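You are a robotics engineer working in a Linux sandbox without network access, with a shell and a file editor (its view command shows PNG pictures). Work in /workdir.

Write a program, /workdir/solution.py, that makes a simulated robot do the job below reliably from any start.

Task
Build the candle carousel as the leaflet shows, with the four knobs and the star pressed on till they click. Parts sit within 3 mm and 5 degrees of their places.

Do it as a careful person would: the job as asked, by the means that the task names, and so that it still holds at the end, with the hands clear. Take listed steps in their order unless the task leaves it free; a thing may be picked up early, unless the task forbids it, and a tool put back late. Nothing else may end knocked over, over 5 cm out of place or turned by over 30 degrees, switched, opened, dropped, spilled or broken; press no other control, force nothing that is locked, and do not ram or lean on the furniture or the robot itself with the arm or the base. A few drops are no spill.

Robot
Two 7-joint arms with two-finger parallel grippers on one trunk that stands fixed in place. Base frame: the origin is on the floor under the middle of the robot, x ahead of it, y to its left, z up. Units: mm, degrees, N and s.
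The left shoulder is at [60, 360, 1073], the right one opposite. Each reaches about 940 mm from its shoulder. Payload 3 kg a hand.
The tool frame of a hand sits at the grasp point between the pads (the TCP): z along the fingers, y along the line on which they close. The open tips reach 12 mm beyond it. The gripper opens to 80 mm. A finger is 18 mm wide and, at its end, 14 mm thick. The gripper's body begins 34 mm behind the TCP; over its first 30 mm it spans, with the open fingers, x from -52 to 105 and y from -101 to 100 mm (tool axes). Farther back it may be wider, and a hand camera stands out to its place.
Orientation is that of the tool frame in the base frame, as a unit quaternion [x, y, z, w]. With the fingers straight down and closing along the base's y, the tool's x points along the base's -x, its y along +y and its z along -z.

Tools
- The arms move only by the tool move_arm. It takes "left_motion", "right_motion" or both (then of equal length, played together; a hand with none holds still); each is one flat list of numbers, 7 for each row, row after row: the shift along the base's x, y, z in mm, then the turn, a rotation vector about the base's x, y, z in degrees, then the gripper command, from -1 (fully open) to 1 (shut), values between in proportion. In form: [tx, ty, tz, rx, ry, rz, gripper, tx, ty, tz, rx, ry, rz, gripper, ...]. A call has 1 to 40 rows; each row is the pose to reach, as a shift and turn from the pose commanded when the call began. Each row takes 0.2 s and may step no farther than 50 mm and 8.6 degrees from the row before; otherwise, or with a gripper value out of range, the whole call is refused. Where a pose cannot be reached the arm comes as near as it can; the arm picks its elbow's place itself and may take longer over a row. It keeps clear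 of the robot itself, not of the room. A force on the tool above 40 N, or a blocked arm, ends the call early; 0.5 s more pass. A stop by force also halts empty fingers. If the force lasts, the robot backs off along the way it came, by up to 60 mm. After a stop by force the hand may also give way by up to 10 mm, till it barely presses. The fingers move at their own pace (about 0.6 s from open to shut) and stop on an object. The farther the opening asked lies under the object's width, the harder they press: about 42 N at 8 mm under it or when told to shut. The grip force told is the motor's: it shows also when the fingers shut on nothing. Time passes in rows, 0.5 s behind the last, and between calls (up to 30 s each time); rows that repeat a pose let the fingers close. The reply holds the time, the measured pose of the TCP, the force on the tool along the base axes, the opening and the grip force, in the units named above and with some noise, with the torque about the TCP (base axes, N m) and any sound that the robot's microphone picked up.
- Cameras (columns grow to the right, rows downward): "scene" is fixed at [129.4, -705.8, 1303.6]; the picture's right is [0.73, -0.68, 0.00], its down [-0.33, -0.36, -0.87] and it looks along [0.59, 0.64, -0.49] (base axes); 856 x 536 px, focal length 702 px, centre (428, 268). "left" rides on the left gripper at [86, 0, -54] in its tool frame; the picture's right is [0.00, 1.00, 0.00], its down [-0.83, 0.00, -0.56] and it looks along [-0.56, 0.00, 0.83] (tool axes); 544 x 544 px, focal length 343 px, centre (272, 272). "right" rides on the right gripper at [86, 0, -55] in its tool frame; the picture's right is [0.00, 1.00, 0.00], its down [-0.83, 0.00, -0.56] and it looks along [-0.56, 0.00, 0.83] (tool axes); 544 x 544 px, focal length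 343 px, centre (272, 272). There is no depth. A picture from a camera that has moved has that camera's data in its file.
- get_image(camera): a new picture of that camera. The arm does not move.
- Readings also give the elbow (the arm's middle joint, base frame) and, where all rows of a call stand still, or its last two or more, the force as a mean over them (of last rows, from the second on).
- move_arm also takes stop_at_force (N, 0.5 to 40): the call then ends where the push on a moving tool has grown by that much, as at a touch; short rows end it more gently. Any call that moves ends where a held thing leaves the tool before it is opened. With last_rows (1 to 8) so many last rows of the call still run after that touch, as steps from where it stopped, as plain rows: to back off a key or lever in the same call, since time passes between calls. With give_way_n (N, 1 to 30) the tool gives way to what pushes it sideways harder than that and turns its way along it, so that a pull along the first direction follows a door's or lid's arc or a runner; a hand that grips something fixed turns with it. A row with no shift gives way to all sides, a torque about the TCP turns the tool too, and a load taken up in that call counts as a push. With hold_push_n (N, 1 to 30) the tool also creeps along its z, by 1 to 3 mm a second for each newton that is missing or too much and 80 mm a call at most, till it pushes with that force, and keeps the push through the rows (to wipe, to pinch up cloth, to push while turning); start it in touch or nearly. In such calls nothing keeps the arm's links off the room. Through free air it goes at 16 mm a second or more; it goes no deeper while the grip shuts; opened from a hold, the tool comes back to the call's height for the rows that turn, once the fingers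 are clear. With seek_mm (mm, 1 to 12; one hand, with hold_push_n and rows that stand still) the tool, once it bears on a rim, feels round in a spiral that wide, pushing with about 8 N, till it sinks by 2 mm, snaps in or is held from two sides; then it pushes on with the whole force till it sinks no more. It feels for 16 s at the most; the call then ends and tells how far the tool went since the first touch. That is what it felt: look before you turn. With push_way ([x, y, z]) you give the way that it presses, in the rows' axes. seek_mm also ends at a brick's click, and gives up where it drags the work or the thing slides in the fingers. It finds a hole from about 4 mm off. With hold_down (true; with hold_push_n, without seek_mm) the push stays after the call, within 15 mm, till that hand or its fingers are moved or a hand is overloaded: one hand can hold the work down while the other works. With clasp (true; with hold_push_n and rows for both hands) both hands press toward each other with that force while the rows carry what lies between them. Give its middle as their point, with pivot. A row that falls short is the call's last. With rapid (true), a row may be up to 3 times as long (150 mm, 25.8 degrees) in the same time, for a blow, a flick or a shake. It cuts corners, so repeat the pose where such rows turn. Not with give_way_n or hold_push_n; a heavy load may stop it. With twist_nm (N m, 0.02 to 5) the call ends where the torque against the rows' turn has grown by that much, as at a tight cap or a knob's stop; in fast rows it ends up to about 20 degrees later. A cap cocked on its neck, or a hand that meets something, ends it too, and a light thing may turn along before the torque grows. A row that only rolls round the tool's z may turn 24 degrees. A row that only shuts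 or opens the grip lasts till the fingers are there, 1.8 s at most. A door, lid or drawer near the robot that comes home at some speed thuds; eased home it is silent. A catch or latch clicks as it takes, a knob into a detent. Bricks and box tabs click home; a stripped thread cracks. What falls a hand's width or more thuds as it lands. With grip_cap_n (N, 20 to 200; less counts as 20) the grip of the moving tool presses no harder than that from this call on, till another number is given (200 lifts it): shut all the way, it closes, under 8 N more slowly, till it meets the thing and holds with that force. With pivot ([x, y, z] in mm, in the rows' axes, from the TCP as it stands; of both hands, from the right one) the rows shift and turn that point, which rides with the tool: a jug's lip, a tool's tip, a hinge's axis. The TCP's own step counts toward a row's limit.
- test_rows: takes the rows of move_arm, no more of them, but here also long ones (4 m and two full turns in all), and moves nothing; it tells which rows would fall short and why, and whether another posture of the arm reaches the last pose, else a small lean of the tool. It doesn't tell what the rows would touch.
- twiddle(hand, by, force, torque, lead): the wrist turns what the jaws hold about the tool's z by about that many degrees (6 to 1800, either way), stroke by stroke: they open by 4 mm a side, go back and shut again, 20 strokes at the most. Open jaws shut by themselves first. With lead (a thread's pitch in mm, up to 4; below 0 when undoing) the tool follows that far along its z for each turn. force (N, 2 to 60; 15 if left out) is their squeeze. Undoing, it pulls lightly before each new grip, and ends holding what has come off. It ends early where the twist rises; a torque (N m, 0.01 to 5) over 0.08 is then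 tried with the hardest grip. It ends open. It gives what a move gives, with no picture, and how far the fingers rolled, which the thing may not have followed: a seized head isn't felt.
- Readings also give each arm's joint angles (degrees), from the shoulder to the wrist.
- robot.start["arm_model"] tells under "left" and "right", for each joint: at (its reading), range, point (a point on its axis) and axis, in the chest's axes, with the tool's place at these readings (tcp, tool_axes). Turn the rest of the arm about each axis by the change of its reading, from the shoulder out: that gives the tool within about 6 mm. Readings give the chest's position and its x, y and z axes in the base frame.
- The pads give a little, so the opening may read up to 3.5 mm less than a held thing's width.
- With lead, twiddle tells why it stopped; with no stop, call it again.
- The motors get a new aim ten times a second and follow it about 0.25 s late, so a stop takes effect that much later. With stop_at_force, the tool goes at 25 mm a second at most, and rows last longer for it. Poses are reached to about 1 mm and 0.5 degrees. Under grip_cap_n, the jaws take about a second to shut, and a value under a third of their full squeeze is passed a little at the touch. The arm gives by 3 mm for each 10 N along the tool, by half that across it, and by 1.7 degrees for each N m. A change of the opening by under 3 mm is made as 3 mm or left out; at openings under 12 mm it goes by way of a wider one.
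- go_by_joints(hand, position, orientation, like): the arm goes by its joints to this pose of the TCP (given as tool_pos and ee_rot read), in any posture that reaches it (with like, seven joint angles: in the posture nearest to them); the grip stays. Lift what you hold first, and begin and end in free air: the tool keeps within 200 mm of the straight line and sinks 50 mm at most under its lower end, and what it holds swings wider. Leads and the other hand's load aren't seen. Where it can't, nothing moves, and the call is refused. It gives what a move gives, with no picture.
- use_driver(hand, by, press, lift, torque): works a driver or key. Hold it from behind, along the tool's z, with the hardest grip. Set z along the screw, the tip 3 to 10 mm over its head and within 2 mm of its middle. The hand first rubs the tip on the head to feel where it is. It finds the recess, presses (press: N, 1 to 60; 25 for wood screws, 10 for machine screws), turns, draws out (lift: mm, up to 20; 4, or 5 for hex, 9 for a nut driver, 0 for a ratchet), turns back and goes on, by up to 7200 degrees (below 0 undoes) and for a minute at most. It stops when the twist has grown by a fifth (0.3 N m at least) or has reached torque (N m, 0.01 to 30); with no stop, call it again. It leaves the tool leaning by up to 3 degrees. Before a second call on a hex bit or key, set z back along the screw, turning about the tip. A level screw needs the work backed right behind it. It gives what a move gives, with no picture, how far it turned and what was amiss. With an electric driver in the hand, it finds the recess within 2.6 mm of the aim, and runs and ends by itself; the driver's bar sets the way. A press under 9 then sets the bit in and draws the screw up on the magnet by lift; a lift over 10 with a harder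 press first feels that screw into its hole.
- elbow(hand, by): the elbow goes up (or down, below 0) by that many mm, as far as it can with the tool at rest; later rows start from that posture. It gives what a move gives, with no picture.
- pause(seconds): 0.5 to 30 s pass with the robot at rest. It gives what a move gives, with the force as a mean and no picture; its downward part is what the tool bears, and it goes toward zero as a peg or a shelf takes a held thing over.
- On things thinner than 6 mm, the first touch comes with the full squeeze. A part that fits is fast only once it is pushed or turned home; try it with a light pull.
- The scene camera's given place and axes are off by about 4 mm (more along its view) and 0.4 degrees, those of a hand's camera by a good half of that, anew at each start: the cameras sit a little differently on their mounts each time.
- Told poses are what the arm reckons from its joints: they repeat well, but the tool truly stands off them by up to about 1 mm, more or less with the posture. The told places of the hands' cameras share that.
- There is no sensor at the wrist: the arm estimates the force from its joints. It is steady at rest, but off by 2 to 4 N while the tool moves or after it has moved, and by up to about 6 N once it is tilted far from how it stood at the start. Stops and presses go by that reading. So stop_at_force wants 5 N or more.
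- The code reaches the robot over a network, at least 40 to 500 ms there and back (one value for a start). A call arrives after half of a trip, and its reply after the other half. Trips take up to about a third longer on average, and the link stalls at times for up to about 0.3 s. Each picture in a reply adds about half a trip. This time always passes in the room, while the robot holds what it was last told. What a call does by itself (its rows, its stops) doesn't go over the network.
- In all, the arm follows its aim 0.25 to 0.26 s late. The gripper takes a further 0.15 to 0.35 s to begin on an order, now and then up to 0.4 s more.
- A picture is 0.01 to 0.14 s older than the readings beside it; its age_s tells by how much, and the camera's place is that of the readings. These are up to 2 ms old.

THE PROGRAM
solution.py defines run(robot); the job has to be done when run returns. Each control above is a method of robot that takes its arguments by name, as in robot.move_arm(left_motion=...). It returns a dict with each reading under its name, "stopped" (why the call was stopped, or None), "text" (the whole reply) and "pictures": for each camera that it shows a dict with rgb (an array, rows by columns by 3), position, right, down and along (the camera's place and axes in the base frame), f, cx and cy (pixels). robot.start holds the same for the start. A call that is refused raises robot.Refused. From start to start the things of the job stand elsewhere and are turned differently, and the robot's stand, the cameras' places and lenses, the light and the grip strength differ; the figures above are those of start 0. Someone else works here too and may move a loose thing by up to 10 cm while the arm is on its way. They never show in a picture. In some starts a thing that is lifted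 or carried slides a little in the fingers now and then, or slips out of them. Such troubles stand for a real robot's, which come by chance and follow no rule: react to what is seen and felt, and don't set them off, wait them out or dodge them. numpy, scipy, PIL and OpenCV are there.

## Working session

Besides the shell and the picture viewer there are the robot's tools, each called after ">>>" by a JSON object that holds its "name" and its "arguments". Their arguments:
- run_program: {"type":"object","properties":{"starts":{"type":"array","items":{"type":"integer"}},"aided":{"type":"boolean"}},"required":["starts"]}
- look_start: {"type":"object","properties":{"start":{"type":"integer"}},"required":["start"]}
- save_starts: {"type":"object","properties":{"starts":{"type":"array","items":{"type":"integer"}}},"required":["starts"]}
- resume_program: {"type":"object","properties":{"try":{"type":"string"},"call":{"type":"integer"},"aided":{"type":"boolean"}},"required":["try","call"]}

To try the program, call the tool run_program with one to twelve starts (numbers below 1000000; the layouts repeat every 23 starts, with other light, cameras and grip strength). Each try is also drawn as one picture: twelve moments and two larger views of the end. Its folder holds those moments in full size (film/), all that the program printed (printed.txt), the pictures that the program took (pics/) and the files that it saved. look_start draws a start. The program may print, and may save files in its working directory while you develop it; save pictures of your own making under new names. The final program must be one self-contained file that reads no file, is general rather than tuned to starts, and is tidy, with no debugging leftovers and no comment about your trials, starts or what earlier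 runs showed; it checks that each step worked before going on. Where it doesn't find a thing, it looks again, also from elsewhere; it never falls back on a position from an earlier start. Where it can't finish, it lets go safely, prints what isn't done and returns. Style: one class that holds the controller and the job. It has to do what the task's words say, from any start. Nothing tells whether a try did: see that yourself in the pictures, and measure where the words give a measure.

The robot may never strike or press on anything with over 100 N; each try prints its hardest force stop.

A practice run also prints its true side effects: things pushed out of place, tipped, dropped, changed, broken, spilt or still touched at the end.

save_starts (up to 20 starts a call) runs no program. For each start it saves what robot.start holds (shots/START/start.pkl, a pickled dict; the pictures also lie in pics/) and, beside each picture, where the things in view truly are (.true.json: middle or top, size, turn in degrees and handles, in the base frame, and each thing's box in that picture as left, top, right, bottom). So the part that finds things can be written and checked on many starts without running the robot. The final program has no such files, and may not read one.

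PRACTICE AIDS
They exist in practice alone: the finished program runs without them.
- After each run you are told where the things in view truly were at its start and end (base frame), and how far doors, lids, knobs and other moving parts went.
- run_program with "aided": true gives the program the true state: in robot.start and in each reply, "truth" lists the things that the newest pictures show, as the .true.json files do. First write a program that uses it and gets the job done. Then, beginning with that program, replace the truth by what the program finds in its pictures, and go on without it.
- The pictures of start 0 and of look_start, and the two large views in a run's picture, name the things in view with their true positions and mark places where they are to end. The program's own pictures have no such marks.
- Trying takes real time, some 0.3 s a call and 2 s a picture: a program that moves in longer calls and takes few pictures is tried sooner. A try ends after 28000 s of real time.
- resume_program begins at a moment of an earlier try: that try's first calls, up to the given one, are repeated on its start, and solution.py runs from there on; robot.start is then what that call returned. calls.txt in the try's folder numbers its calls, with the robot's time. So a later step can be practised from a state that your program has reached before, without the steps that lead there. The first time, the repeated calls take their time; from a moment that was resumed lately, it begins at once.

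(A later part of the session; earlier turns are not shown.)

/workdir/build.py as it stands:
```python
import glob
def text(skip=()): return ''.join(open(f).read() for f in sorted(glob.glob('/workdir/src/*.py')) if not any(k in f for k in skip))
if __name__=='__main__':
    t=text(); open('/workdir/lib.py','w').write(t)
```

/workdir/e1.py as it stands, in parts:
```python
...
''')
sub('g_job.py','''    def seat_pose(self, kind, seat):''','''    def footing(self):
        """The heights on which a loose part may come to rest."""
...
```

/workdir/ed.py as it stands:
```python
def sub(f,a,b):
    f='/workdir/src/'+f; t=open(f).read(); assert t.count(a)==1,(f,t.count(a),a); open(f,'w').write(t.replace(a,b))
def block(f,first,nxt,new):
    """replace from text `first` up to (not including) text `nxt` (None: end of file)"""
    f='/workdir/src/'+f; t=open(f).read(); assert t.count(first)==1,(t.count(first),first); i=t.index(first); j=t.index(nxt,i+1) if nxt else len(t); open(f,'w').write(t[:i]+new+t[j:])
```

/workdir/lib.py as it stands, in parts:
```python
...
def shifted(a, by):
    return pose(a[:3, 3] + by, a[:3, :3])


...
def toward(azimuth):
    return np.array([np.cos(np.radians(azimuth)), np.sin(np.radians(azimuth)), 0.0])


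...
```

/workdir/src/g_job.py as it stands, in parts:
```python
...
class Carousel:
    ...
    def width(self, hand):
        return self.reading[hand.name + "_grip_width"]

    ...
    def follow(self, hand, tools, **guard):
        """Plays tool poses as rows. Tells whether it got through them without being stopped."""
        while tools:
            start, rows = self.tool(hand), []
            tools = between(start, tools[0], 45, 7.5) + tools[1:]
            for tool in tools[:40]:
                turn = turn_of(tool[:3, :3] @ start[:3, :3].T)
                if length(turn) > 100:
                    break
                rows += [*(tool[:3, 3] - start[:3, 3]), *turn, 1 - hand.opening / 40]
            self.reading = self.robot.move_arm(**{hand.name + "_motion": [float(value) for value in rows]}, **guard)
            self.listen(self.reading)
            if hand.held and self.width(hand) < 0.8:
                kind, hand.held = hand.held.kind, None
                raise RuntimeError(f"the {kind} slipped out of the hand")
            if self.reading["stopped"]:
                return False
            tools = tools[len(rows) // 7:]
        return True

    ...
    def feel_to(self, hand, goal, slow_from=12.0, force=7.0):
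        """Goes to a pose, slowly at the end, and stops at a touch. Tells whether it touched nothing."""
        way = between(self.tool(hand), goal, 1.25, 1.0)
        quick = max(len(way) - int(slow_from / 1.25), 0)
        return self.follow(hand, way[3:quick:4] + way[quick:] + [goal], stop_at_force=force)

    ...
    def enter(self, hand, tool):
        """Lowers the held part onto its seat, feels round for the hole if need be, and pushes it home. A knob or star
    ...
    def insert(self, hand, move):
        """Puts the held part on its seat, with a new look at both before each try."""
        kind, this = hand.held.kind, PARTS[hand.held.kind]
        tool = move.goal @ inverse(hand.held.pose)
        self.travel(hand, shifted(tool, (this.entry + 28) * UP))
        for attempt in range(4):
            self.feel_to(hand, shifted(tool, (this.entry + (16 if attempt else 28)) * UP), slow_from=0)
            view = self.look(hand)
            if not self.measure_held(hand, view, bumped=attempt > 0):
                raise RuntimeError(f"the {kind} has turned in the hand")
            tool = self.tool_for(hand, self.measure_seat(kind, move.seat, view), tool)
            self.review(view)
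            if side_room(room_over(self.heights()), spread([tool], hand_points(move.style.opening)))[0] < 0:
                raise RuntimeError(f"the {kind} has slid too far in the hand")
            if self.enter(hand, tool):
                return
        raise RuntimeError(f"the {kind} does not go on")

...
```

```bash
cd /workdir && cat > e.py <<'E'
from ed import *
G='g_job.py'
sub(G,'''            if hand.held and self.width(hand) < 0.8:
''','''            if hand.held and (self.width(hand) < 0.8 or "left the tool" in (self.reading["stopped"] or "")):
''')
sub(G,'''        """Puts the held part on its seat, with a new look at both before each try."""
''','''        """Puts the held part on its seat, with a new look at both before each try. The last tries aim a little aside."""
''')
sub(G,'''        for attempt in range(4):
            self.feel_to(hand, shifted(tool, (this.entry + (16''','''        for attempt in range(5):
            self.feel_to(hand, shifted(tool, (this.entry + (16''')
sub(G,'''            if self.enter(hand, tool):
''','''            if self.enter(hand, shifted(tool, 1.5 * (attempt > 1) * toward(120 * attempt))):
''')
E
python e.py; python build.py; cp stub.py solution.py; ls exp.py
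```

```text
ls: cannot access 'exp.py': No such file or directory
```

>>> {"name": "run_program", "arguments": {"starts": [42,88,111,73,80,74]}}

```text
start 42: the program ran to its end; ended at 1347 s after 502 calls; force stops 0; side effects: none; picture: runs/047_start42/film.png
truly, at the start (base frame, mm): carousel base middle [756.0, 134.0, 758.0], turned -86.0 degrees; steel spindle middle [826.0, 300.0, 833.0], turned -91.0 degrees; white turntable middle [670.0, 481.0, 769.0], turned -32.0 degrees; fir tree middle [835.0, 349.0, 775.0], turned -122.0 degrees; fir tree middle [787.0, 348.0, 775.0], turned 151.0 degrees; fir tree middle [596.0, 242.0, 767.0], turned -54.0 degrees; turned pillar middle [835.0, -60.0, 814.0], turned -90.0 degrees; turned pillar middle [835.0, -115.0, 814.0], turned -90.0 degrees; turned pillar middle [775.0, -60.0, 814.0], turned -90.0 degrees; turned pillar middle [775.0, -115.0, 814.0], turned -90.0 degrees; red cross brace middle [864.0, -276.0, 756.0], turned -73.0 degrees; little red candle middle [680.0, -70.0, 778.0], turned -90.0 degrees; little red candle middle [680.0, -136.0, 778.0], turned -90.0 degrees; little red candle middle [680.0, -202.0, 778.0], turned -90.0 degrees; little red candle middle [680.0, -268.0, 778.0], turned -90.0 degrees; fan wheel middle [851.0, 508.0, 759.0], turned 79.0 degrees
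truly, at the end (base frame, mm): carousel base middle [629.0, 123.0, 758.0], turned -93.0 degrees; steel spindle middle [629.0, 124.0, 843.0], turned -172.0 degrees; white turntable middle [629.0, 124.0, 795.0], turned 14.0 degrees; fir tree middle [637.0, 92.0, 815.0], turned -18.0 degrees; fir tree middle [597.0, 133.0, 815.0], turned 132.0 degrees; fir tree middle [653.0, 147.0, 815.0], turned -126.0 degrees; turned pillar middle [577.0, 77.0, 824.0], turned -63.0 degrees; turned pillar middle [682.0, 170.0, 824.0], turned -108.0 degrees; turned pillar middle [583.0, 175.0, 824.0], turned -138.0 degrees; turned pillar middle [676.0, 71.0, 824.0], turned -18.0 degrees; red cross brace middle [629.0, 123.0, 877.0], turned -48.0 degrees; little red candle middle [710.0, 119.0, 791.0], turned -93.0 degrees; little red candle middle [634.0, 204.0, 791.0], turned -122.0 degrees; little red candle middle [624.0, 42.0, 791.0], turned -62.0 degrees; little red candle middle [548.0, 128.0, 791.0], turned -39.0 degrees; fan wheel middle [629.0, 124.0, 905.0], turned -3.0 degrees
The carousel is built.

start 88: the program ran to its end; ended at 2704 s after 1090 calls; force stops 0; side effects: none; picture: runs/047_start88/film.png
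truly, at the start (base frame, mm): carousel base middle [755.0, 135.0, 758.0], turned -86.0 degrees; steel spindle middle [826.0, 300.0, 833.0], turned -91.0 degrees; white turntable middle [670.0, 481.0, 769.0], turned -32.0 degrees; fir tree middle [835.0, 350.0, 775.0], turned -122.0 degrees; fir tree middle [787.0, 348.0, 775.0], turned 151.0 degrees; fir tree middle [596.0, 243.0, 767.0], turned -54.0 degrees; turned pillar middle [835.0, -60.0, 814.0], turned -90.0 degrees; turned pillar middle [835.0, -115.0, 814.0], turned -90.0 degrees; turned pillar middle [775.0, -60.0, 814.0], turned -90.0 degrees; turned pillar middle [775.0, -115.0, 814.0], turned -90.0 degrees; red cross brace middle [864.0, -276.0, 756.0], turned -73.0 degrees; little red candle middle [680.0, -70.0, 778.0], turned -90.0 degrees; little red candle middle [680.0, -136.0, 778.0], turned -90.0 degrees; little red candle middle [680.0, -202.0, 778.0], turned -90.0 degrees; little red candle middle [680.0, -268.0, 778.0], turned -90.0 degrees; fan wheel middle [851.0, 509.0, 759.0], turned 79.0 degrees
truly, at the end (base frame, mm): carousel base middle [641.0, 132.0, 758.0], turned -86.0 degrees; steel spindle middle [641.0, 132.0, 843.0], turned -165.0 degrees; white turntable middle [640.0, 131.0, 795.0], turned -30.0 degrees; fir tree middle [624.0, 160.0, 815.0], turned -143.0 degrees; fir tree middle [623.0, 103.0, 815.0], turned -164.0 degrees; fir tree middle [673.0, 131.0, 815.0], turned -117.0 degrees; turned pillar middle [686.0, 185.0, 824.0], turned -85.0 degrees; turned pillar middle [141.0, 120.0, 55.0], turned 10.0 degrees; turned pillar middle [588.0, 178.0, 824.0], turned -53.0 degrees; turned pillar middle [694.0, 86.0, 824.0], turned -119.0 degrees; red cross brace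 middle [864.0, -276.0, 756.0], turned -73.0 degrees; little red candle middle [722.0, 138.0, 791.0], turned -70.0 degrees; little red candle middle [635.0, 213.0, 791.0], turned -114.0 degrees; little red candle middle [560.0, 126.0, 791.0], turned -67.0 degrees; little red candle middle [647.0, 51.0, 791.0], turned -41.0 degrees; fan wheel middle [851.0, 509.0, 759.0], turned 79.0 degrees
Hitch: the pillar is not in its seat
Hitch: a pillar cannot be found
Hitch: a pillar cannot be found
Hitch: a pillar cannot be found
Hitch: a pillar cannot be found
Hitch: a pillar cannot be found
Hitch: a pillar cannot be found
Hitch: a pillar cannot be found
                          ^^^^^^^^^^^^^^^^^^^^^^^^^^^^^^^^^^
KeyError: 'too many hitches'

start 111: the program ran to its end; ended at 1463 s after 545 calls; force stops 0; side effects: none; picture: runs/047_start111/film.png
truly, at the start (base frame, mm): carousel base middle [756.0, 134.0, 758.0], turned -86.0 degrees; steel spindle middle [826.0, 300.0, 833.0], turned -91.0 degrees; white turntable middle [670.0, 481.0, 769.0], turned -32.0 degrees; fir tree middle [835.0, 349.0, 775.0], turned -122.0 degrees; fir tree middle [787.0, 348.0, 775.0], turned 151.0 degrees; fir tree middle [596.0, 242.0, 767.0], turned -54.0 degrees; turned pillar middle [835.0, -60.0, 814.0], turned -90.0 degrees; turned pillar middle [835.0, -115.0, 814.0], turned -90.0 degrees; turned pillar middle [775.0, -60.0, 814.0], turned -90.0 degrees; turned pillar middle [775.0, -115.0, 814.0], turned -90.0 degrees; red cross brace middle [864.0, -276.0, 756.0], turned -73.0 degrees; little red candle middle [680.0, -70.0, 778.0], turned -90.0 degrees; little red candle middle [680.0, -136.0, 778.0], turned -90.0 degrees; little red candle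 middle [680.0, -202.0, 778.0], turned -90.0 degrees; little red candle middle [680.0, -268.0, 778.0], turned -90.0 degrees; fan wheel middle [851.0, 508.0, 759.0], turned 79.0 degrees
truly, at the end (base frame, mm): carousel base middle [641.0, 135.0, 758.0], turned -86.0 degrees; steel spindle middle [640.0, 135.0, 843.0], turned -161.0 degrees; white turntable middle [641.0, 135.0, 795.0], turned -16.0 degrees; fir tree middle [618.0, 158.0, 815.0], turned -122.0 degrees; fir tree middle [632.0, 103.0, 815.0], turned -146.0 degrees; fir tree middle [673.0, 143.0, 815.0], turned -142.0 degrees; turned pillar middle [594.0, 82.0, 824.0], turned -70.0 degrees; turned pillar middle [587.0, 181.0, 824.0], turned -115.0 degrees; turned pillar middle [686.0, 188.0, 824.0], turned -130.0 degrees; turned pillar middle [693.0, 89.0, 824.0], turned -40.0 degrees; red cross brace middle [640.0, 134.0, 877.0], turned -41.0 degrees; little red candle middle [721.0, 140.0, 791.0], turned -86.0 degrees; little red candle middle [635.0, 215.0, 791.0], turned -115.0 degrees; little red candle middle [646.0, 54.0, 791.0], turned -10.0 degrees; little red candle middle [560.0, 129.0, 791.0], turned -41.0 degrees; fan wheel middle [640.0, 135.0, 905.0], turned 15.0 degrees
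Hitch: the candle has left its seat
The carousel is built.

start 73: the program ran to its end; ended at 1817 s after 650 calls; force stops 0; side effects: none; picture: runs/047_start73/film.png
truly, at the start (base frame, mm): carousel base middle [788.0, 61.0, 758.0], turned -99.0 degrees; steel spindle middle [882.0, 249.0, 833.0], turned -87.0 degrees; white turntable middle [631.0, 464.0, 763.0], turned 47.0 degrees; fir tree middle [749.0, 231.0, 775.0], turned 23.0 degrees; fir tree middle [651.0, 287.0, 775.0], turned 170.0 degrees; fir tree middle [766.0, 280.0, 775.0], turned 170.0 degrees; turned pillar middle [885.0, -110.0, 814.0], turned -90.0 degrees; turned pillar middle [885.0, -165.0, 814.0], turned -90.0 degrees; turned pillar middle [825.0, -110.0, 814.0], turned -90.0 degrees; turned pillar middle [825.0, -165.0, 814.0], turned -90.0 degrees; red cross brace middle [910.0, -319.0, 756.0], turned 26.0 degrees; little red candle middle [730.0, -120.0, 778.0], turned -90.0 degrees; little red candle middle [730.0, -186.0, 778.0], turned -90.0 degrees; little red candle middle [730.0, -252.0, 778.0], turned -90.0 degrees; little red candle middle [730.0, -318.0, 778.0], turned -90.0 degrees; fan wheel middle [826.0, 399.0, 767.0], turned -87.0 degrees
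truly, at the end (base frame, mm): carousel base middle [684.0, 61.0, 758.0], turned -99.0 degrees; steel spindle middle [684.0, 61.0, 843.0], turned -142.0 degrees; white turntable middle [684.0, 61.0, 795.0], turned 127.0 degrees; fir tree middle [654.0, 73.0, 815.0], turned -33.0 degrees; fir tree middle [711.0, 81.0, 815.0], turned 40.0 degrees; fir tree middle [689.0, 29.0, 815.0], turned -125.0 degrees; turned pillar middle [643.0, 118.0, 824.0], turned -144.0 degrees; turned pillar middle [881.0, 137.0, 749.0], turned 106.0 degrees; turned pillar middle [741.0, 102.0, 824.0], turned -84.0 degrees; red cross brace middle [910.0, -319.0, 756.0], turned 26.0 degrees; little red candle middle [697.0, 141.0, 791.0], turned -145.0 degrees; little red candle middle [604.0, 74.0, 791.0], turned -54.0 degrees; little red candle middle [671.0, -19.0, 791.0], turned -55.0 degrees; fan wheel middle [822.0, 401.0, 767.0], turned -87.0 degrees; pillar knob middle [785.0, -94.0, 758.0], turned 145.0 degrees; pillar knob middle [644.0, -381.0, 749.0], turned -179.0 degrees
Hitch: the pillar is not in its seat
Hitch: the candle has left its seat
Hitch: the pillar is not where it was
Hitch: the pillar is not where it was
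Hitch: the pillar is not where it was
Hitch: there is no way to take the pillar
Hitch: the pillar is not where it was
Hitch: there is no way to take the pillar
                          ^^^^^^^^^^^^^^^^^^^^^^^^^^^^^^^^^^
KeyError: 'too many hitches'

start 80: the program ran to its end; ended at 1215 s after 484 calls; force stops 0; side effects: none; picture: runs/047_start80/film.png
truly, at the start (base frame, mm): carousel base middle [748.0, -5.0, 758.0], turned -87.0 degrees; steel spindle middle [826.0, 193.0, 833.0], turned -89.0 degrees; white turntable middle [605.0, 377.0, 769.0], turned -25.0 degrees; fir tree middle [600.0, 267.0, 775.0], turned 150.0 degrees; fir tree middle [653.0, 276.0, 775.0], turned 166.0 degrees; fir tree middle [767.0, 118.0, 755.0], turned 1.0 degrees; turned pillar middle [869.0, -174.0, 814.0], turned -92.0 degrees; turned pillar middle [867.0, -229.0, 814.0], turned -92.0 degrees; turned pillar middle [809.0, -172.0, 814.0], turned -92.0 degrees; turned pillar middle [807.0, -227.0, 814.0], turned -92.0 degrees; red cross brace middle [870.0, -372.0, 759.0], turned 88.0 degrees; little red candle middle [714.0, -178.0, 778.0], turned -92.0 degrees; little red candle middle [712.0, -244.0, 778.0], turned -92.0 degrees; little red candle middle [709.0, -310.0, 778.0], turned -92.0 degrees; little red candle middle [707.0, -376.0, 778.0], turned -92.0 degrees; fan wheel middle [798.0, 439.0, 759.0], turned 144.0 degrees
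truly, at the end (base frame, mm): carousel base middle [642.0, -5.0, 758.0], turned -87.0 degrees; steel spindle middle [642.0, -4.0, 843.0], turned -121.0 degrees; white turntable middle [642.0, -5.0, 795.0], turned 3.0 degrees; fir tree middle [643.0, -38.0, 815.0], turned -163.0 degrees; fir tree middle [670.0, 13.0, 815.0], turned 78.0 degrees; fir tree middle [613.0, 10.0, 815.0], turned 17.0 degrees; turned pillar middle [595.0, -57.0, 824.0], turned -73.0 degrees; turned pillar middle [589.0, 41.0, 824.0], turned -89.0 degrees; turned pillar middle [694.0, -51.0, 824.0], turned -29.0 degrees; turned pillar middle [688.0, 48.0, 824.0], turned -29.0 degrees; red cross brace middle [641.0, -5.0, 877.0], turned 138.0 degrees; little red candle middle [646.0, -86.0, 791.0], turned -58.0 degrees; little red candle middle [561.0, -9.0, 791.0], turned -73.0 degrees; little red candle middle [722.0, 0.0, 791.0], turned -59.0 degrees; little red candle middle [637.0, 76.0, 791.0], turned -44.0 degrees; fan wheel middle [642.0, -5.0, 905.0], turned 73.0 degrees
The carousel is built.

start 74: the program ran to its end; ended at 1474 s after 550 calls; force stops 0; side effects: none; picture: runs/047_start74/film.png
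truly, at the start (base frame, mm): carousel base middle [712.0, 63.0, 758.0], turned -89.0 degrees; steel spindle middle [822.0, 233.0, 833.0], turned -93.0 degrees; white turntable middle [652.0, 488.0, 763.0], turned 19.0 degrees; fir tree middle [766.0, 258.0, 775.0], turned 72.0 degrees; fir tree middle [650.0, 365.0, 775.0], turned 54.0 degrees; fir tree middle [587.0, 304.0, 775.0], turned -107.0 degrees; turned pillar middle [846.0, -101.0, 814.0], turned -87.0 degrees; turned pillar middle [849.0, -156.0, 814.0], turned -87.0 degrees; turned pillar middle [787.0, -104.0, 814.0], turned -87.0 degrees; turned pillar middle [789.0, -159.0, 814.0], turned -87.0 degrees; red cross brace middle [867.0, -298.0, 759.0], turned 43.0 degrees; little red candle middle [692.0, -118.0, 778.0], turned -87.0 degrees; little red candle middle [695.0, -184.0, 778.0], turned -87.0 degrees; little red candle middle [699.0, -250.0, 778.0], turned -87.0 degrees; little red candle middle [702.0, -316.0, 778.0], turned -87.0 degrees; fan wheel middle [854.0, 402.0, 759.0], turned 90.0 degrees
truly, at the end (base frame, mm): carousel base middle [641.0, 63.0, 758.0], turned -91.0 degrees; steel spindle middle [641.0, 64.0, 843.0], turned -125.0 degrees; white turntable middle [641.0, 63.0, 795.0], turned -2.0 degrees; fir tree middle [670.0, 79.0, 815.0], turned -65.0 degrees; fir tree middle [613.0, 81.0, 815.0], turned 16.0 degrees; fir tree middle [639.0, 30.0, 815.0], turned -78.0 degrees; turned pillar middle [590.0, 15.0, 824.0], turned -76.0 degrees; turned pillar middle [592.0, 113.0, 824.0], turned -105.0 degrees; turned pillar middle [691.0, 112.0, 824.0], turned -59.0 degrees; turned pillar middle [689.0, 13.0, 824.0], turned -13.0 degrees; red cross brace middle [640.0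, 63.0, 877.0], turned 44.0 degrees; little red candle middle [722.0, 62.0, 791.0], turned -73.0 degrees; little red candle middle [560.0, 65.0, 791.0], turned -57.0 degrees; little red candle middle [639.0, -18.0, 791.0], turned 2.0 degrees; little red candle middle [642.0, 144.0, 791.0], turned -43.0 degrees; fan wheel middle [641.0, 63.0, 905.0], turned 18.0 degrees
Hitch: the candle has left its seat
The carousel is built.
```

```bash
cd /workdir; ls; ls runs | tail -20; wc -l src/*.py lib.py; cat lg.sh summ.sh; grep -n '!!' runs/047_start88/log.txt runs/047_start73/log.txt | cut -c1-200
```

```text
__pycache__
ana.py
arm.py
build.py
cam.py
dev.py
ds.py
dv.py
e.py
e1.py
e2.py
e3.py
e4.py
e5.py
e6.py
ed.py
exp.json
exp_arm.py
exp_drop.py
exp_last.py
exp_star.py
harness.py
lg.sh
lib.py
maxh.txt
mont.py
pics
pk.py
prm.py
rect.py
resume.json
runs
shots
solution.py
solution_dev.py
src
src_ctx10
src_ctx2
src_ctx3
src_ctx4
src_ctx5
src_ctx6
src_ctx7
src_ctx8
src_ctx9
start0
stub.py
summ.sh
sv.py
t1.py
t10.py
t11.py
t12.py
t13.py
t14.py
t2.py
t20.py
t21.py
t22.py
t23.py
t24.py
t25.py
t26.py
t27.py
t28.py
t29.py
t3.py
t30.py
t31.py
t32.py
t33.py
t34.py
t35.py
t36.py
t37.py
t38.py
t4.py
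t40.py
t41.py
t42.py
t43.py
t44.py
t45.py
t46.py
t47.py
t48.py
t49.py
t5.py
t50.py
t51.py
t52.py
t53.py
t54.py
t55.py
t6.py
t60.py
t61.py
t62.py
t63.py
t64.py
t65.py
t66.py
t67.py
t7.py
t70.py
t71.py
t72.py
t73.py
t74.py
t75.py
t76.py
t77.py
t78.py
t79.py
t8.py
t80.py
t81.py
t82.py
t83.py
t84.py
t85.py
t86.py
t9.py
tab.py
v
037_start54
037_start61
037_start64
037_start65
037_start66
038_start65
039_start65
040_start65
041_start65
042_start65
043_start65
044_start65
045_start65
046_start65
047_start111
047_start42
047_start73
047_start74
047_start80
047_start88
    79 src/a_head.py
   145 src/b_shapes.py
   180 src/c_parts.py
   172 src/d_vision.py
   263 src/e_search.py
   369 src/f_room.py
   703 src/g_job.py
  1911 lib.py
  3822 total
#!/bin/bash
# lg.sh RUN FROM TO [width]
sed -n "$2,$3p" /workdir/runs/$1/log.txt | sed "s/ j\[[^]]*\]//; s/{'stop_at_force': \([0-9.]*\)}/ G\1/; s/stopped in row \([0-9]*\) ([a-z]* hand): the force on the tool changed by as much as was asked[^{]*/TOUCH@\1 /; s/stopped in row [0-9]* ([a-z]* hand): //; s/ doubt\[.*//; s/ move\[.*\]  \[/ [/" | sed "s,'stops so far': '[^']*',,"  | grep -v "^ *> \(plan_for\|look_at\|let_go\|measure_held\|measure_seat\)" | cut -c1-${4:-190}
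#!/bin/bash
for d in runs/$1_*; do echo "$d snaps $(grep -c "'heard': '[^']*\(snap\|click\)" $d/log.txt) press $(grep -c '> press_on_top' $d/log.txt) seek $(grep -c seek_mm $d/log.txt) shove $(grep -c '> shove' $d/log.txt) setdown $(grep -c '> set_down' $d/log.txt) slips $(grep -c 'left the tool' $d/log.txt) heard: $(grep -o "'heard': '[^']*'" $d/log.txt | cut -c11-50 | sort | uniq -c | tr -s ' \n' ' ')"; done
runs/047_start88/log.txt:767:!! seat_part: RuntimeError('the pillar is not in its seat')
runs/047_start88/log.txt:768:!! advance: RuntimeError('the pillar is not in its seat')
runs/047_start88/log.txt:999:!! advance: RuntimeError('a pillar cannot be found')
runs/047_start88/log.txt:1066:!! advance: RuntimeError('a pillar cannot be found')
runs/047_start88/log.txt:1263:!! advance: RuntimeError('a pillar cannot be found')
runs/047_start88/log.txt:1330:!! advance: RuntimeError('a pillar cannot be found')
runs/047_start88/log.txt:1398:!! advance: RuntimeError('a pillar cannot be found')
runs/047_start88/log.txt:1465:!! advance: RuntimeError('a pillar cannot be found')
runs/047_start88/log.txt:1663:!! advance: RuntimeError('a pillar cannot be found')
runs/047_start73/log.txt:687:!! seat_part: RuntimeError('the pillar is not in its seat')
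runs/047_start73/log.txt:688:!! advance: RuntimeError('the pillar is not in its seat')
runs/047_start73/log.txt:884:!! insert: RuntimeError('the candle has left its seat')
runs/047_start73/log.txt:885:!! seat_part: RuntimeError('the candle has left its seat')
runs/047_start73/log.txt:886:!! advance: RuntimeError('the candle has left its seat')
runs/047_start73/log.txt:1043:!! inspect: RuntimeError('the pillar is not where it was')
runs/047_start73/log.txt:1044:!! advance: RuntimeError('the pillar is not where it was')
runs/047_start73/log.txt:1115:!! inspect: RuntimeError('the pillar is not where it was')
runs/047_start73/log.txt:1116:!! advance: RuntimeError('the pillar is not where it was')
runs/047_start73/log.txt:1205:!! inspect: RuntimeError('the pillar is not where it was')
runs/047_start73/log.txt:1206:!! advance: RuntimeError('the pillar is not where it was')
runs/047_start73/log.txt:1266:!! advance: RuntimeError('there is no way to take the pillar')
runs/047_start73/log.txt:1339:!! inspect: RuntimeError('the pillar is not where it was')
runs/047_start73/log.txt:1340:!! advance: RuntimeError('the pillar is not where it was')
runs/047_start73/log.txt:1400:!! advance: RuntimeError('there is no way to take the pillar')
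```

```bash
cd /workdir; sed -n 1,420p src/g_job.py
```

```text
# ---------------------------------------------------------------- the controller and the job

SEARCH_ORDER = ("turntable", "fan", "brace", "spindle", "pillar", "candle", "tree", "star", "knob")
SURVEYS = ([(570, 460, 0), (720, 460, -15), (720, 260, 0), (570, 260, 0), (570, 60, 10), (720, 60, 0)],
           [(540, 520, -35), (660, 560, -60), (700, 340, -50), (560, 180, 40), (690, 150, 50), (600, -20, 30)])
SEEN, SURE = 0.28, 0.45
REST_JOINTS = [0, -25, 0, 147, 0, 58, 0]


def among(thing, things):
    return any(thing is other for other in things)


class Carousel:
    """Finds the parts and puts them together with both arms."""

    def __init__(self, robot):
        self.robot, self.reading = robot, robot.start
        self.hands = [self.make_hand("left", 1), self.make_hand("right", -1)]
        self.shoulders = [hand.shoulder for hand in self.hands]
        self.things, self.holders, self.doubted, self.tried = [], [], [], []
        self.ground = Record(floor=np.full(MAP_SIZE[::-1], TABLE, np.float32), leaflet=None)
        self.base_in_reach, self.unchecked, self.snapped, self.early_moves, self.misses = False, [], False, 0, 0

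    def make_hand(self, name, side):
        start = self.robot.start
        hand = Record(name=name, side=side, opening=80.0, held=None, mount=None, balance=None,
                      rest=pose((450, 450 * side, 1050)) @ DOWN,
                      shoulder=np.add(start["chest position"], start["arm_model"][name]["point"][0]))
        hand.camera_offset = start["pictures"][name]["position"] - (self.tool(hand) @ CAMERA)[:3, 3]
        return hand

    # ------------------------------------------------------------ what stands where

    def all_of(self, kind):
        return [thing for thing in self.things if thing.kind == kind]

    def base(self):
        if not self.all_of("base"):
            raise RuntimeError("the base cannot be found")
        return self.all_of("base")[0]

    def seated(self, kind):
        return [thing for thing in self.all_of(kind) if thing.seat is not None]

    def placed(self, *without):
        return [(PARTS[thing.kind].shape, thing.pose) for thing in self.things if not among(thing, without)]

    def heights(self, *without):
        return height_map(self.ground.floor, self.placed(*without) + self.holders)

    def footing(self):
        """The heights on which a loose part may come to rest."""
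        return height_map(self.ground.floor, [(PARTS[thing.kind].shape, thing.pose) for thing in self.assembly()])

    def seat_pose(self, kind, seat):
        return (self.seated("turntable")[0] if kind == "tree" else self.base()).pose @ PARTS[kind].seats[seat]

    def free_seats(self, kind):
        taken = [thing.seat for thing in self.seated(kind)]
        return [seat for seat in range(len(PARTS[kind].seats)) if seat not in taken]

    def carry_along(self, things, change):
        for thing in things:
            thing.pose = change @ thing.pose

    def assembly(self):
        return [thing for thing in self.things if thing.seat is not None]

    def exposed(self):
        """The seated parts that can still fall or be knocked out of their seats."""
        return [] if self.seated("brace") else self.seated("tree") + self.seated("candle") + self.seated("pillar")

    def forget(self, thing):
        self.things = [other for other in self.things if other is not thing]

    def foreseen(self, kind, base_pose):
        """The job as it will stand when the turn of a kind of part has come."""
        later, earlier = copy(self), list(PARTS)[:list(PARTS).index(kind)]
        later.things = [Record(kind="base", pose=base_pose, seat=0)]
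        later.things += [thing for thing in self.things if thing.kind not in earlier]
        for name in earlier[1:]:
            later.things += [Record(kind=name, pose=later.seat_pose(name, seat), seat=seat) for seat in later.free_seats(name)]
        return later

    def doubt(self, thing, why):
        """Gives up a step because of a part, which then has to be found anew."""
        self.doubted.append(thing)
        raise RuntimeError(f"the {thing.kind} {why}")

    # ------------------------------------------------------------ moving

    def tool(self, hand):
        return pose(self.reading[hand.name + "_tool_pos"], Rotation.from_quat(self.reading[hand.name + "_ee_rot"]).as_matrix())

    def width(self, hand):
        return self.reading[hand.name + "_grip_width"]

    def off(self, hand, goal):
        return length(self.tool(hand)[:3, 3] - goal[:3, 3])

    def listen(self, reply):
        self.snapped |= any(sound in reply.get("heard", "") for sound in ("snap", "click"))

    def follow(self, hand, tools, **guard):
        """Plays tool poses as rows. Tells whether it got through them without being stopped."""
        while tools:
            start, rows = self.tool(hand), []
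            tools = between(start, tools[0], 45, 7.5) + tools[1:]
            for tool in tools[:40]:
                turn = turn_of(tool[:3, :3] @ start[:3, :3].T)
                if length(turn) > 100:
                    break
                rows += [*(tool[:3, 3] - start[:3, 3]), *turn, 1 - hand.opening / 40]
            self.reading = self.robot.move_arm(**{hand.name + "_motion": [float(value) for value in rows]}, **guard)
            self.listen(self.reading)
            if hand.held and (self.width(hand) < 0.8 or "left the tool" in (self.reading["stopped"] or "")):
                kind, hand.held = hand.held.kind, None
                raise RuntimeError(f"the {kind} slipped out of the hand")
            if self.reading["stopped"]:
                return False
            tools = tools[len(rows) // 7:]
        return True

    def slide(self, hand, goal, step=20.0, **guard):
        return self.follow(hand, between(self.tool(hand), goal, step, step / 3) + [goal], **guard)

    def feel_to(self, hand, goal, slow_from=12.0, force=7.0):
        """Goes to a pose, slowly at the end, and stops at a touch. Tells whether it touched nothing."""
        way = between(self.tool(hand), goal, 1.25, 1.0)
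        quick = max(len(way) - int(slow_from / 1.25), 0)
        return self.follow(hand, way[3:quick:4] + way[quick:] + [goal], stop_at_force=force)

    def rise(self, hand, height, step=12.0):
        self.slide(hand, shifted(self.tool(hand), height * UP), step)

    def set_opening(self, hand, opening):
        hand.opening = opening
        self.follow(hand, [self.tool(hand)] * 3)

    def bulk(self, hand):
        """Points on the hand and on what it holds, in the tool frame, with room for that to slide down."""
        points = hand_points(int(max(hand.opening, self.width(hand))))
        if not hand.held:
            return points
        skin = apply(hand.held.pose, PARTS[hand.held.kind].shape.skin)
        return np.vstack([points, skin, skin + (0, 0, 16)])

    def elbow_swing(self, hand):
        return abs(self.reading[hand.name + "_joint angles"][2])

    def transit(self, hand, goal):
        """Goes over everything to where the way down to a pose begins. Tells whether the arm got there."""
        way = route(hand.shoulder, self.heights(), self.tool(hand), goal, self.bulk(hand))
        if not self.follow(hand, way + way[-1:]):
            raise RuntimeError(f"the {hand.name} arm was stopped on its way")
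        return self.off(hand, way[-1]) < 4 and length(turn_of(inverse(way[-1]) @ self.tool(hand))) < 3

    def park(self, hand):
        """Takes a hand out of the way, in a plain posture: over many moves an arm wanders to where its joints run out."""
        there = self.off(hand, hand.rest) < 20 or self.transit(hand, hand.rest)
        if not there or self.elbow_swing(hand) > 20:
            self.reading = self.robot.go_by_joints(hand=hand.name, position=hand.rest[:3, 3].tolist(),
                                                   orientation=[0, 1, 0, 0], like=REST_JOINTS)

    def travel(self, hand, goal):
        """A transit for which the other hand first makes room. If it falls short, it is made anew from rest."""
        self.park(self.hands[1] if hand is self.hands[0] else self.hands[0])
        if not self.transit(hand, goal):
            self.park(hand)
            if not self.transit(hand, goal):
                raise RuntimeError(f"the {hand.name} arm did not reach its pose")
        if self.elbow_swing(hand) > 40:
            self.reading = self.robot.elbow(hand=hand.name, by=300)

    # ------------------------------------------------------------ looking

    def picture(self, hand):
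        reply = self.robot.get_image(camera=hand.name)
        self.listen(reply)
        return reply["pictures"][hand.name]

    def view_of(self, hand, picture):
        tool = shifted(told_pose(picture), -hand.camera_offset) @ inverse(CAMERA)
        view = make_view(picture, tool @ hand.mount, tool, self.width(hand))
        if hand.balance:
            add_colours(view, hand.balance)
        return view

    def look(self, hand):
        return self.view_of(hand, self.picture(hand))

    def survey(self, stations):
        """Views of the whole table. The first ones also give each camera's mount and colour cast."""
        views = []
        for hand in self.hands:
            hand.opening, pictures = 80.0, []
            for x, y, azimuth in stations:
                self.travel(hand, pose((x, hand.side * y + 30, 990)) @ hand_turn(hand.side * azimuth, 0))
                pictures.append(self.picture(hand))
            if hand.mount is None:
                hand.mount = camera_mount(pictures)
                hand.balance = colour_balance([self.view_of(hand, picture) for picture in pictures])
            views += [self.view_of(hand, picture) for picture in pictures]
        return views

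    def take_stock(self):
        """Checks the parts that are known and finds the others, with a second round of views if some are missing."""
        views, known = [], [thing for thing in self.things if thing.seat is None and not among(thing, self.doubted)]
        for stations in SURVEYS:
            views += self.survey(stations)
            self.ground, self.things = read_table(views, self.ground), self.assembly()
            self.find_base(views)
            self.things += known
            for thing in self.exposed() + known:
                if among(thing, self.doubted) or not self.still_there(thing, views):
                    self.forget(thing)
                    self.unchecked += [thing] * (thing.seat is not None)
            for thing in self.unchecked:
                if thing.seat in self.free_seats(thing.kind):
                    thing.pose = self.seat_pose(thing.kind, thing.seat)
                    self.check_seat(thing)
            for kind in SEARCH_ORDER:
                self.add_found(kind, views)
            if all(len(self.all_of(kind)) >= len(PARTS[kind].seats) for kind in PARTS):
                break
        if not self.holders:
            self.holders = [(PARTS[thing.kind].holder, pose(thing.pose[:3, 3])) for thing in self.things
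                            if PARTS[thing.kind].holder and thing.seat is None and thing.pose[2, 2] > 0.9]

    def still_there(self, thing, views):
        """Whether the views show a part where it was, or hide that place."""
        middle = apply(thing.pose, PARTS[thing.kind].shape.middle)
        result = measure(thing.kind, thing.pose, best_views(views, middle, 4), beside(self.placed(thing), middle))
        return result.share > 0.22 or result.seen < 60

    def review(self, view):
        """Gives up the step if a view shows that a part has left the seat that it was in."""
        for thing in self.exposed():
            if not (among(thing, self.doubted) or self.still_there(thing, [view])):
                self.doubt(thing, "has left its seat")

    def find_base(self, views):
        """Finds the base, and with it whatever has been put on it."""
        starts = [where for _, where in search("base", (0,), views, (), *SEARCH_BOX, 2)]
        last, load, results = self.base().pose if self.things else np.eye(4), self.placed()[1:], []
        for start in starts + [last] * bool(self.things):
            start = max(start @ turns_about(4), key=lambda turned: turned[:3, 0] @ last[:3, 0])
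            others = [(shape, start @ inverse(last) @ where) for shape, where in load]
            results.append(measure("base", start, best_views(views, start[:3, 3], 4), others))
        best = max(results, key=lambda result: result.score, default=None)
        if best and best.share > 0.22:
            self.things = self.things or [Record(kind="base", pose=last, seat=0)]
            self.carry_along(self.things, best.pose @ inverse(last))

    def add_found(self, kind, views):
        """Parts that come in holders are looked for upright first."""
        this = PARTS[kind]
        for tilts in dict.fromkeys([(0,) if this.holder else this.tilts, this.tilts]):
            lacking = len(this.seats) - len(self.all_of(kind))
            if lacking > 0:
                found = find(kind, tilts, views, self.placed(), self.ground, self.footing(), lacking)
                found.sort(key=lambda result: sum(length((result.pose - thing.pose)[:3, 3]) < 20 for thing in self.doubted)
                           - result.trust)
                self.things += [Record(kind=kind, pose=result.pose, seat=None) for result in found[:lacking]]

    def look_at(self, point):
        """Two close views of a point, by the hand that gets them best."""
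        top, views = self.heights(), []
        options = [(outlooks(hand.shoulder, top, point), hand) for hand in self.hands]
        best, hand = min(options, key=lambda option: option[0].cost)
        hand.opening = 80.0
        for tool in sorted(best.tools, key=lambda tool: self.off(hand, tool)):
            self.travel(hand, tool)
            views.append(self.look(hand))
        return views

    def search_carousel(self, kind):
        """Looks all round the carousel for a part that has fallen onto it and may lie askew there."""
        place, views = self.base().pose[:3, 3], []
        for arm, azimuth in ((0, -20), (0, -110), (1, 70), (1, 160)):
            self.hands[arm].opening = 80.0
            self.travel(self.hands[arm], pose(place + 110 * UP) @ hand_turn(azimuth, 0) @ pose((60, 0, -165)))
            views.append(self.look(self.hands[arm]))
        found = find_fallen(kind, views, self.placed(), self.ground, self.footing(), place)
        self.things += [Record(kind=kind, pose=result.pose, seat=None) for result in found[:1]]

    def inspect(self, thing):
        """Measures a loose part from close by. Where the views leave doubt, they are searched around its place."""
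        kind, this, floor = thing.kind, PARTS[thing.kind], self.footing()
        for _ in range(3):
            middle = apply(thing.pose, this.shape.middle)
            views, others = self.look_at(middle), self.placed(thing)
            result = measure_closely(kind, thing.pose, views, others, floor)
            if result.share < SURE and thing.seat is None:
                box = box_around(middle, 110 if result.share < SEEN else 35, max(middle[2], SEARCH_BOX[1, 2]))
                found = [measure_closely(kind, option.pose, views, others, floor) for option
                         in find(kind, this.tilts, views, others, self.ground, floor, 1, box)[:1] if option.trust > 0.9]
                result = max([result] + found, key=lambda option: option.share)
            if result.share < SEEN:
                break
            where = rested(kind, result.pose, floor) if this.topples else result.pose
            self.carry_along(self.assembly() if kind == "base" else [thing], where @ inverse(thing.pose))
            if length(apply(where, this.shape.middle) - middle) < 30:
                return
        self.doubt(thing, "is not where it was")

    def measure_held(self, hand, view, bumped=False):
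        """Corrects where the held part sits between the pads, and tells whether it was seen there. One view shows
        a swing poorly, so only a much better fit counts as one, unless the part has bumped into something."""
        held, this = hand.held, PARTS[hand.held.kind]
        across, results = view.tool[:3, 1], []
        steady = (0.8, 0.3, 2.5, 0.3, 1.5) if held.move.style.lying else (0.3, 0.3, 2.5, 0.3, 0.4)
        for slid, swung in product((0, 5, 10, 15, 21), (0, -12, 12, -24, 24)):
            start = shifted(view.tool @ pose(turn=(0, swung, 0)) @ held.pose, -slid * UP)
            axes = np.column_stack([unit(np.cross(across, start[:3, 2])), across, start[:3, 2]])
            slack = (*((1.5, 0.3, 2.5, 0.5, 4) if swung else steady), 3 if this.period else 0.01)
            result = fit(this.shape, start, [view], slack, (), (7, 4, 2, 1.0), apply(inverse(start), view.tool[:3, 3]), axes)
            handicap = 0.05 * bool(slid) + (0.08 if bumped else 0.18) * bool(swung)
            results.append((result.score - handicap * result.seen, result))
        result = max(results, key=lambda pair: pair[0])[1]
        if result.share > SEEN:
            held.pose = inverse(view.tool) @ result.pose
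            view.blockers.append((this.shape, result.pose))
        return result.share > SEEN

    def follow_base(self, view):
        """Follows the base, and all that is on it, if a view shows it shifted a little."""
        base, shape, others = self.base(), PARTS["base"].shape, self.placed(self.base())
        rough = max((fit(shape, level(base.pose, yaw), [view], (5, 5, 0.02, 0.01, 0.01, 5), others, (reach, 5, 2.5))
                     for yaw, reach in ((0, 5), (0, 16), (-5, 12), (5, 12))), key=lambda option: option.score)
        result = fit(shape, rough.pose, [view], (3, 3, 3, 0.01, 0.01, 2), others, (6, 3, 1.8, 1.0))
        if result.share > SEEN:
            self.carry_along(self.assembly(), level(result.pose) @ inverse(base.pose))
        return result.share > SEEN or result.seen < 300

    def shift_of(self, group, frame, views):
        """Whether views show a group of seated parts, and how it is shifted and turned about the spindle."""
        spins = group[0].kind in ("turntable", "fan")
        shape = make_shape(*[moved(piece, inverse(frame) @ thing.pose)
                             for thing in group for piece in PARTS[thing.kind].shape.pieces])
        result = max((fit(shape, frame @ standing((0, 0, 0), yaw), views, (0.8, 0.8, 0.5, 0.5, 0.5, 6 if spins else 0.7),
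                          self.placed(*group), pivot=(0, 0, 0)) for yaw in (range(-27, 28, 9) if spins else (0,))),
                     key=lambda option: option.score)
        return result.share > SEEN, result.pose @ inverse(frame) if result.share > SEEN else np.eye(4)

    def follow_turntable(self, views):
        group = self.seated("turntable") + self.seated("tree")
        self.carry_along(group, self.shift_of(group, group[0].pose, views)[1])

    def measure_seat(self, kind, seat, view):
        """The seat's pose as its host shows it. A flat view does not tell how far off the host is."""
        base_seen, host_seen, shift = self.follow_base(view), False, np.eye(4)
        if kind == "tree":
            self.follow_turntable([view])
        hosts, expected = self.seated(PARTS[kind].host), self.seat_pose(kind, seat)
        if hosts[0].kind not in ("base", "turntable"):
            host_seen, shift = self.shift_of(hosts, hosts[0].pose if len(hosts) == 1 else self.base().pose, [view])
        if not (base_seen or host_seen):
            raise RuntimeError("the base is not where it was")
        seen, sight = shift @ expected, unit(expected[:3, 3] - view.pose[:3, 3])
        return seen if sight[2] < -0.5 else shifted(seen, sight * (sight @ (expected - seen)[:3, 3]))

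    def stands_at(self, thing, views):
        """How far above its seat the views show a part, or None if it is not there. Its turn is taken from them."""
        if thing.kind == "tree":
            self.follow_turntable(views)
        this, others = PARTS[thing.kind], self.placed(thing)
        starts = [(height, 0) for height in np.arange(0, min(this.entry, 21), 4)]
        starts += [(0, yaw) for yaw in range(12, this.period if this.yaws > 4 else 0, 12)]
        results = []
        for height, yaw in starts:
            result = fit(this.shape, thing.pose @ standing(height * UP, yaw), views,
                         (2, 2, 2, 1.5, 1.5, 8 if this.period else 0.01), others, (7, 4, 2, 1.0))
            results.append((result.score - (0.03 * result.seen if height else 0), result))
        result = max(results, key=lambda pair: pair[0])[1]
        error = inverse(thing.pose) @ result.pose
        if result.share < SEEN or length(error[:2, 3]) > 6 or angle(error[:3, 2], UP) > 7:
            return None
        thing.pose = thing.pose @ standing((0, 0, 0), heading(error[:3, 0]))
        return error[2, 3]

    # ------------------------------------------------------------ taking and placing

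    def pick(self, thing, move):
        """Takes a part, after a last look from right above it. For a lying part the fingers feel for the floor."""
        hand, shape = self.hands[move.arm], PARTS[thing.kind].shape
        hand.opening, grasp = move.style.opening, move.start @ move.style.grasp
        self.travel(hand, shifted(grasp, 20 * UP))
        centre = apply(inverse(thing.pose), grasp[:3, 3])
        result = fit(shape, thing.pose, [self.look(hand)], (1, 1, 0.1, 0.3, 0.3, 0.3), self.placed(thing), pivot=centre)
        shift = apply(result.pose, centre) - grasp[:3, 3]
        if result.seen > 80 and (result.share < SEEN * 0.7 or length(shift) > 6):
            self.doubt(thing, "has been moved")
        if result.share > SEEN:
            grasp = shifted(grasp, grasp[:3, 1] * (shift @ grasp[:3, 1]))
        self.misses += 1
        self.feel_to(hand, shifted(grasp, -4 * move.style.lying * UP), force=6)
        if self.short_of(hand, grasp) > move.style.spare:
            self.doubt(thing, "cannot be got at")
        self.set_opening(hand, 0.0)
        if not -2.6 < self.width(hand) - move.style.width < 2.5:
            self.doubt(thing, "did not come between the fingers")
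        self.misses = 0
        self.forget(thing)
        where = inverse(shifted(grasp, self.short_of(hand, grasp) * UP)) @ grasp @ inverse(move.style.grasp)
        hand.held = Record(kind=thing.kind, pose=where, move=move)
        return hand

    def let_go(self, hand):
        """Opens the fingers and tells where that leaves the part."""
        held, hand.held = hand.held, None
        where = self.tool(hand) @ held.pose
        self.set_opening(hand, held.move.style.opening)
        return where

    def set_down(self, hand, goal):
        kind = hand.held.kind
```

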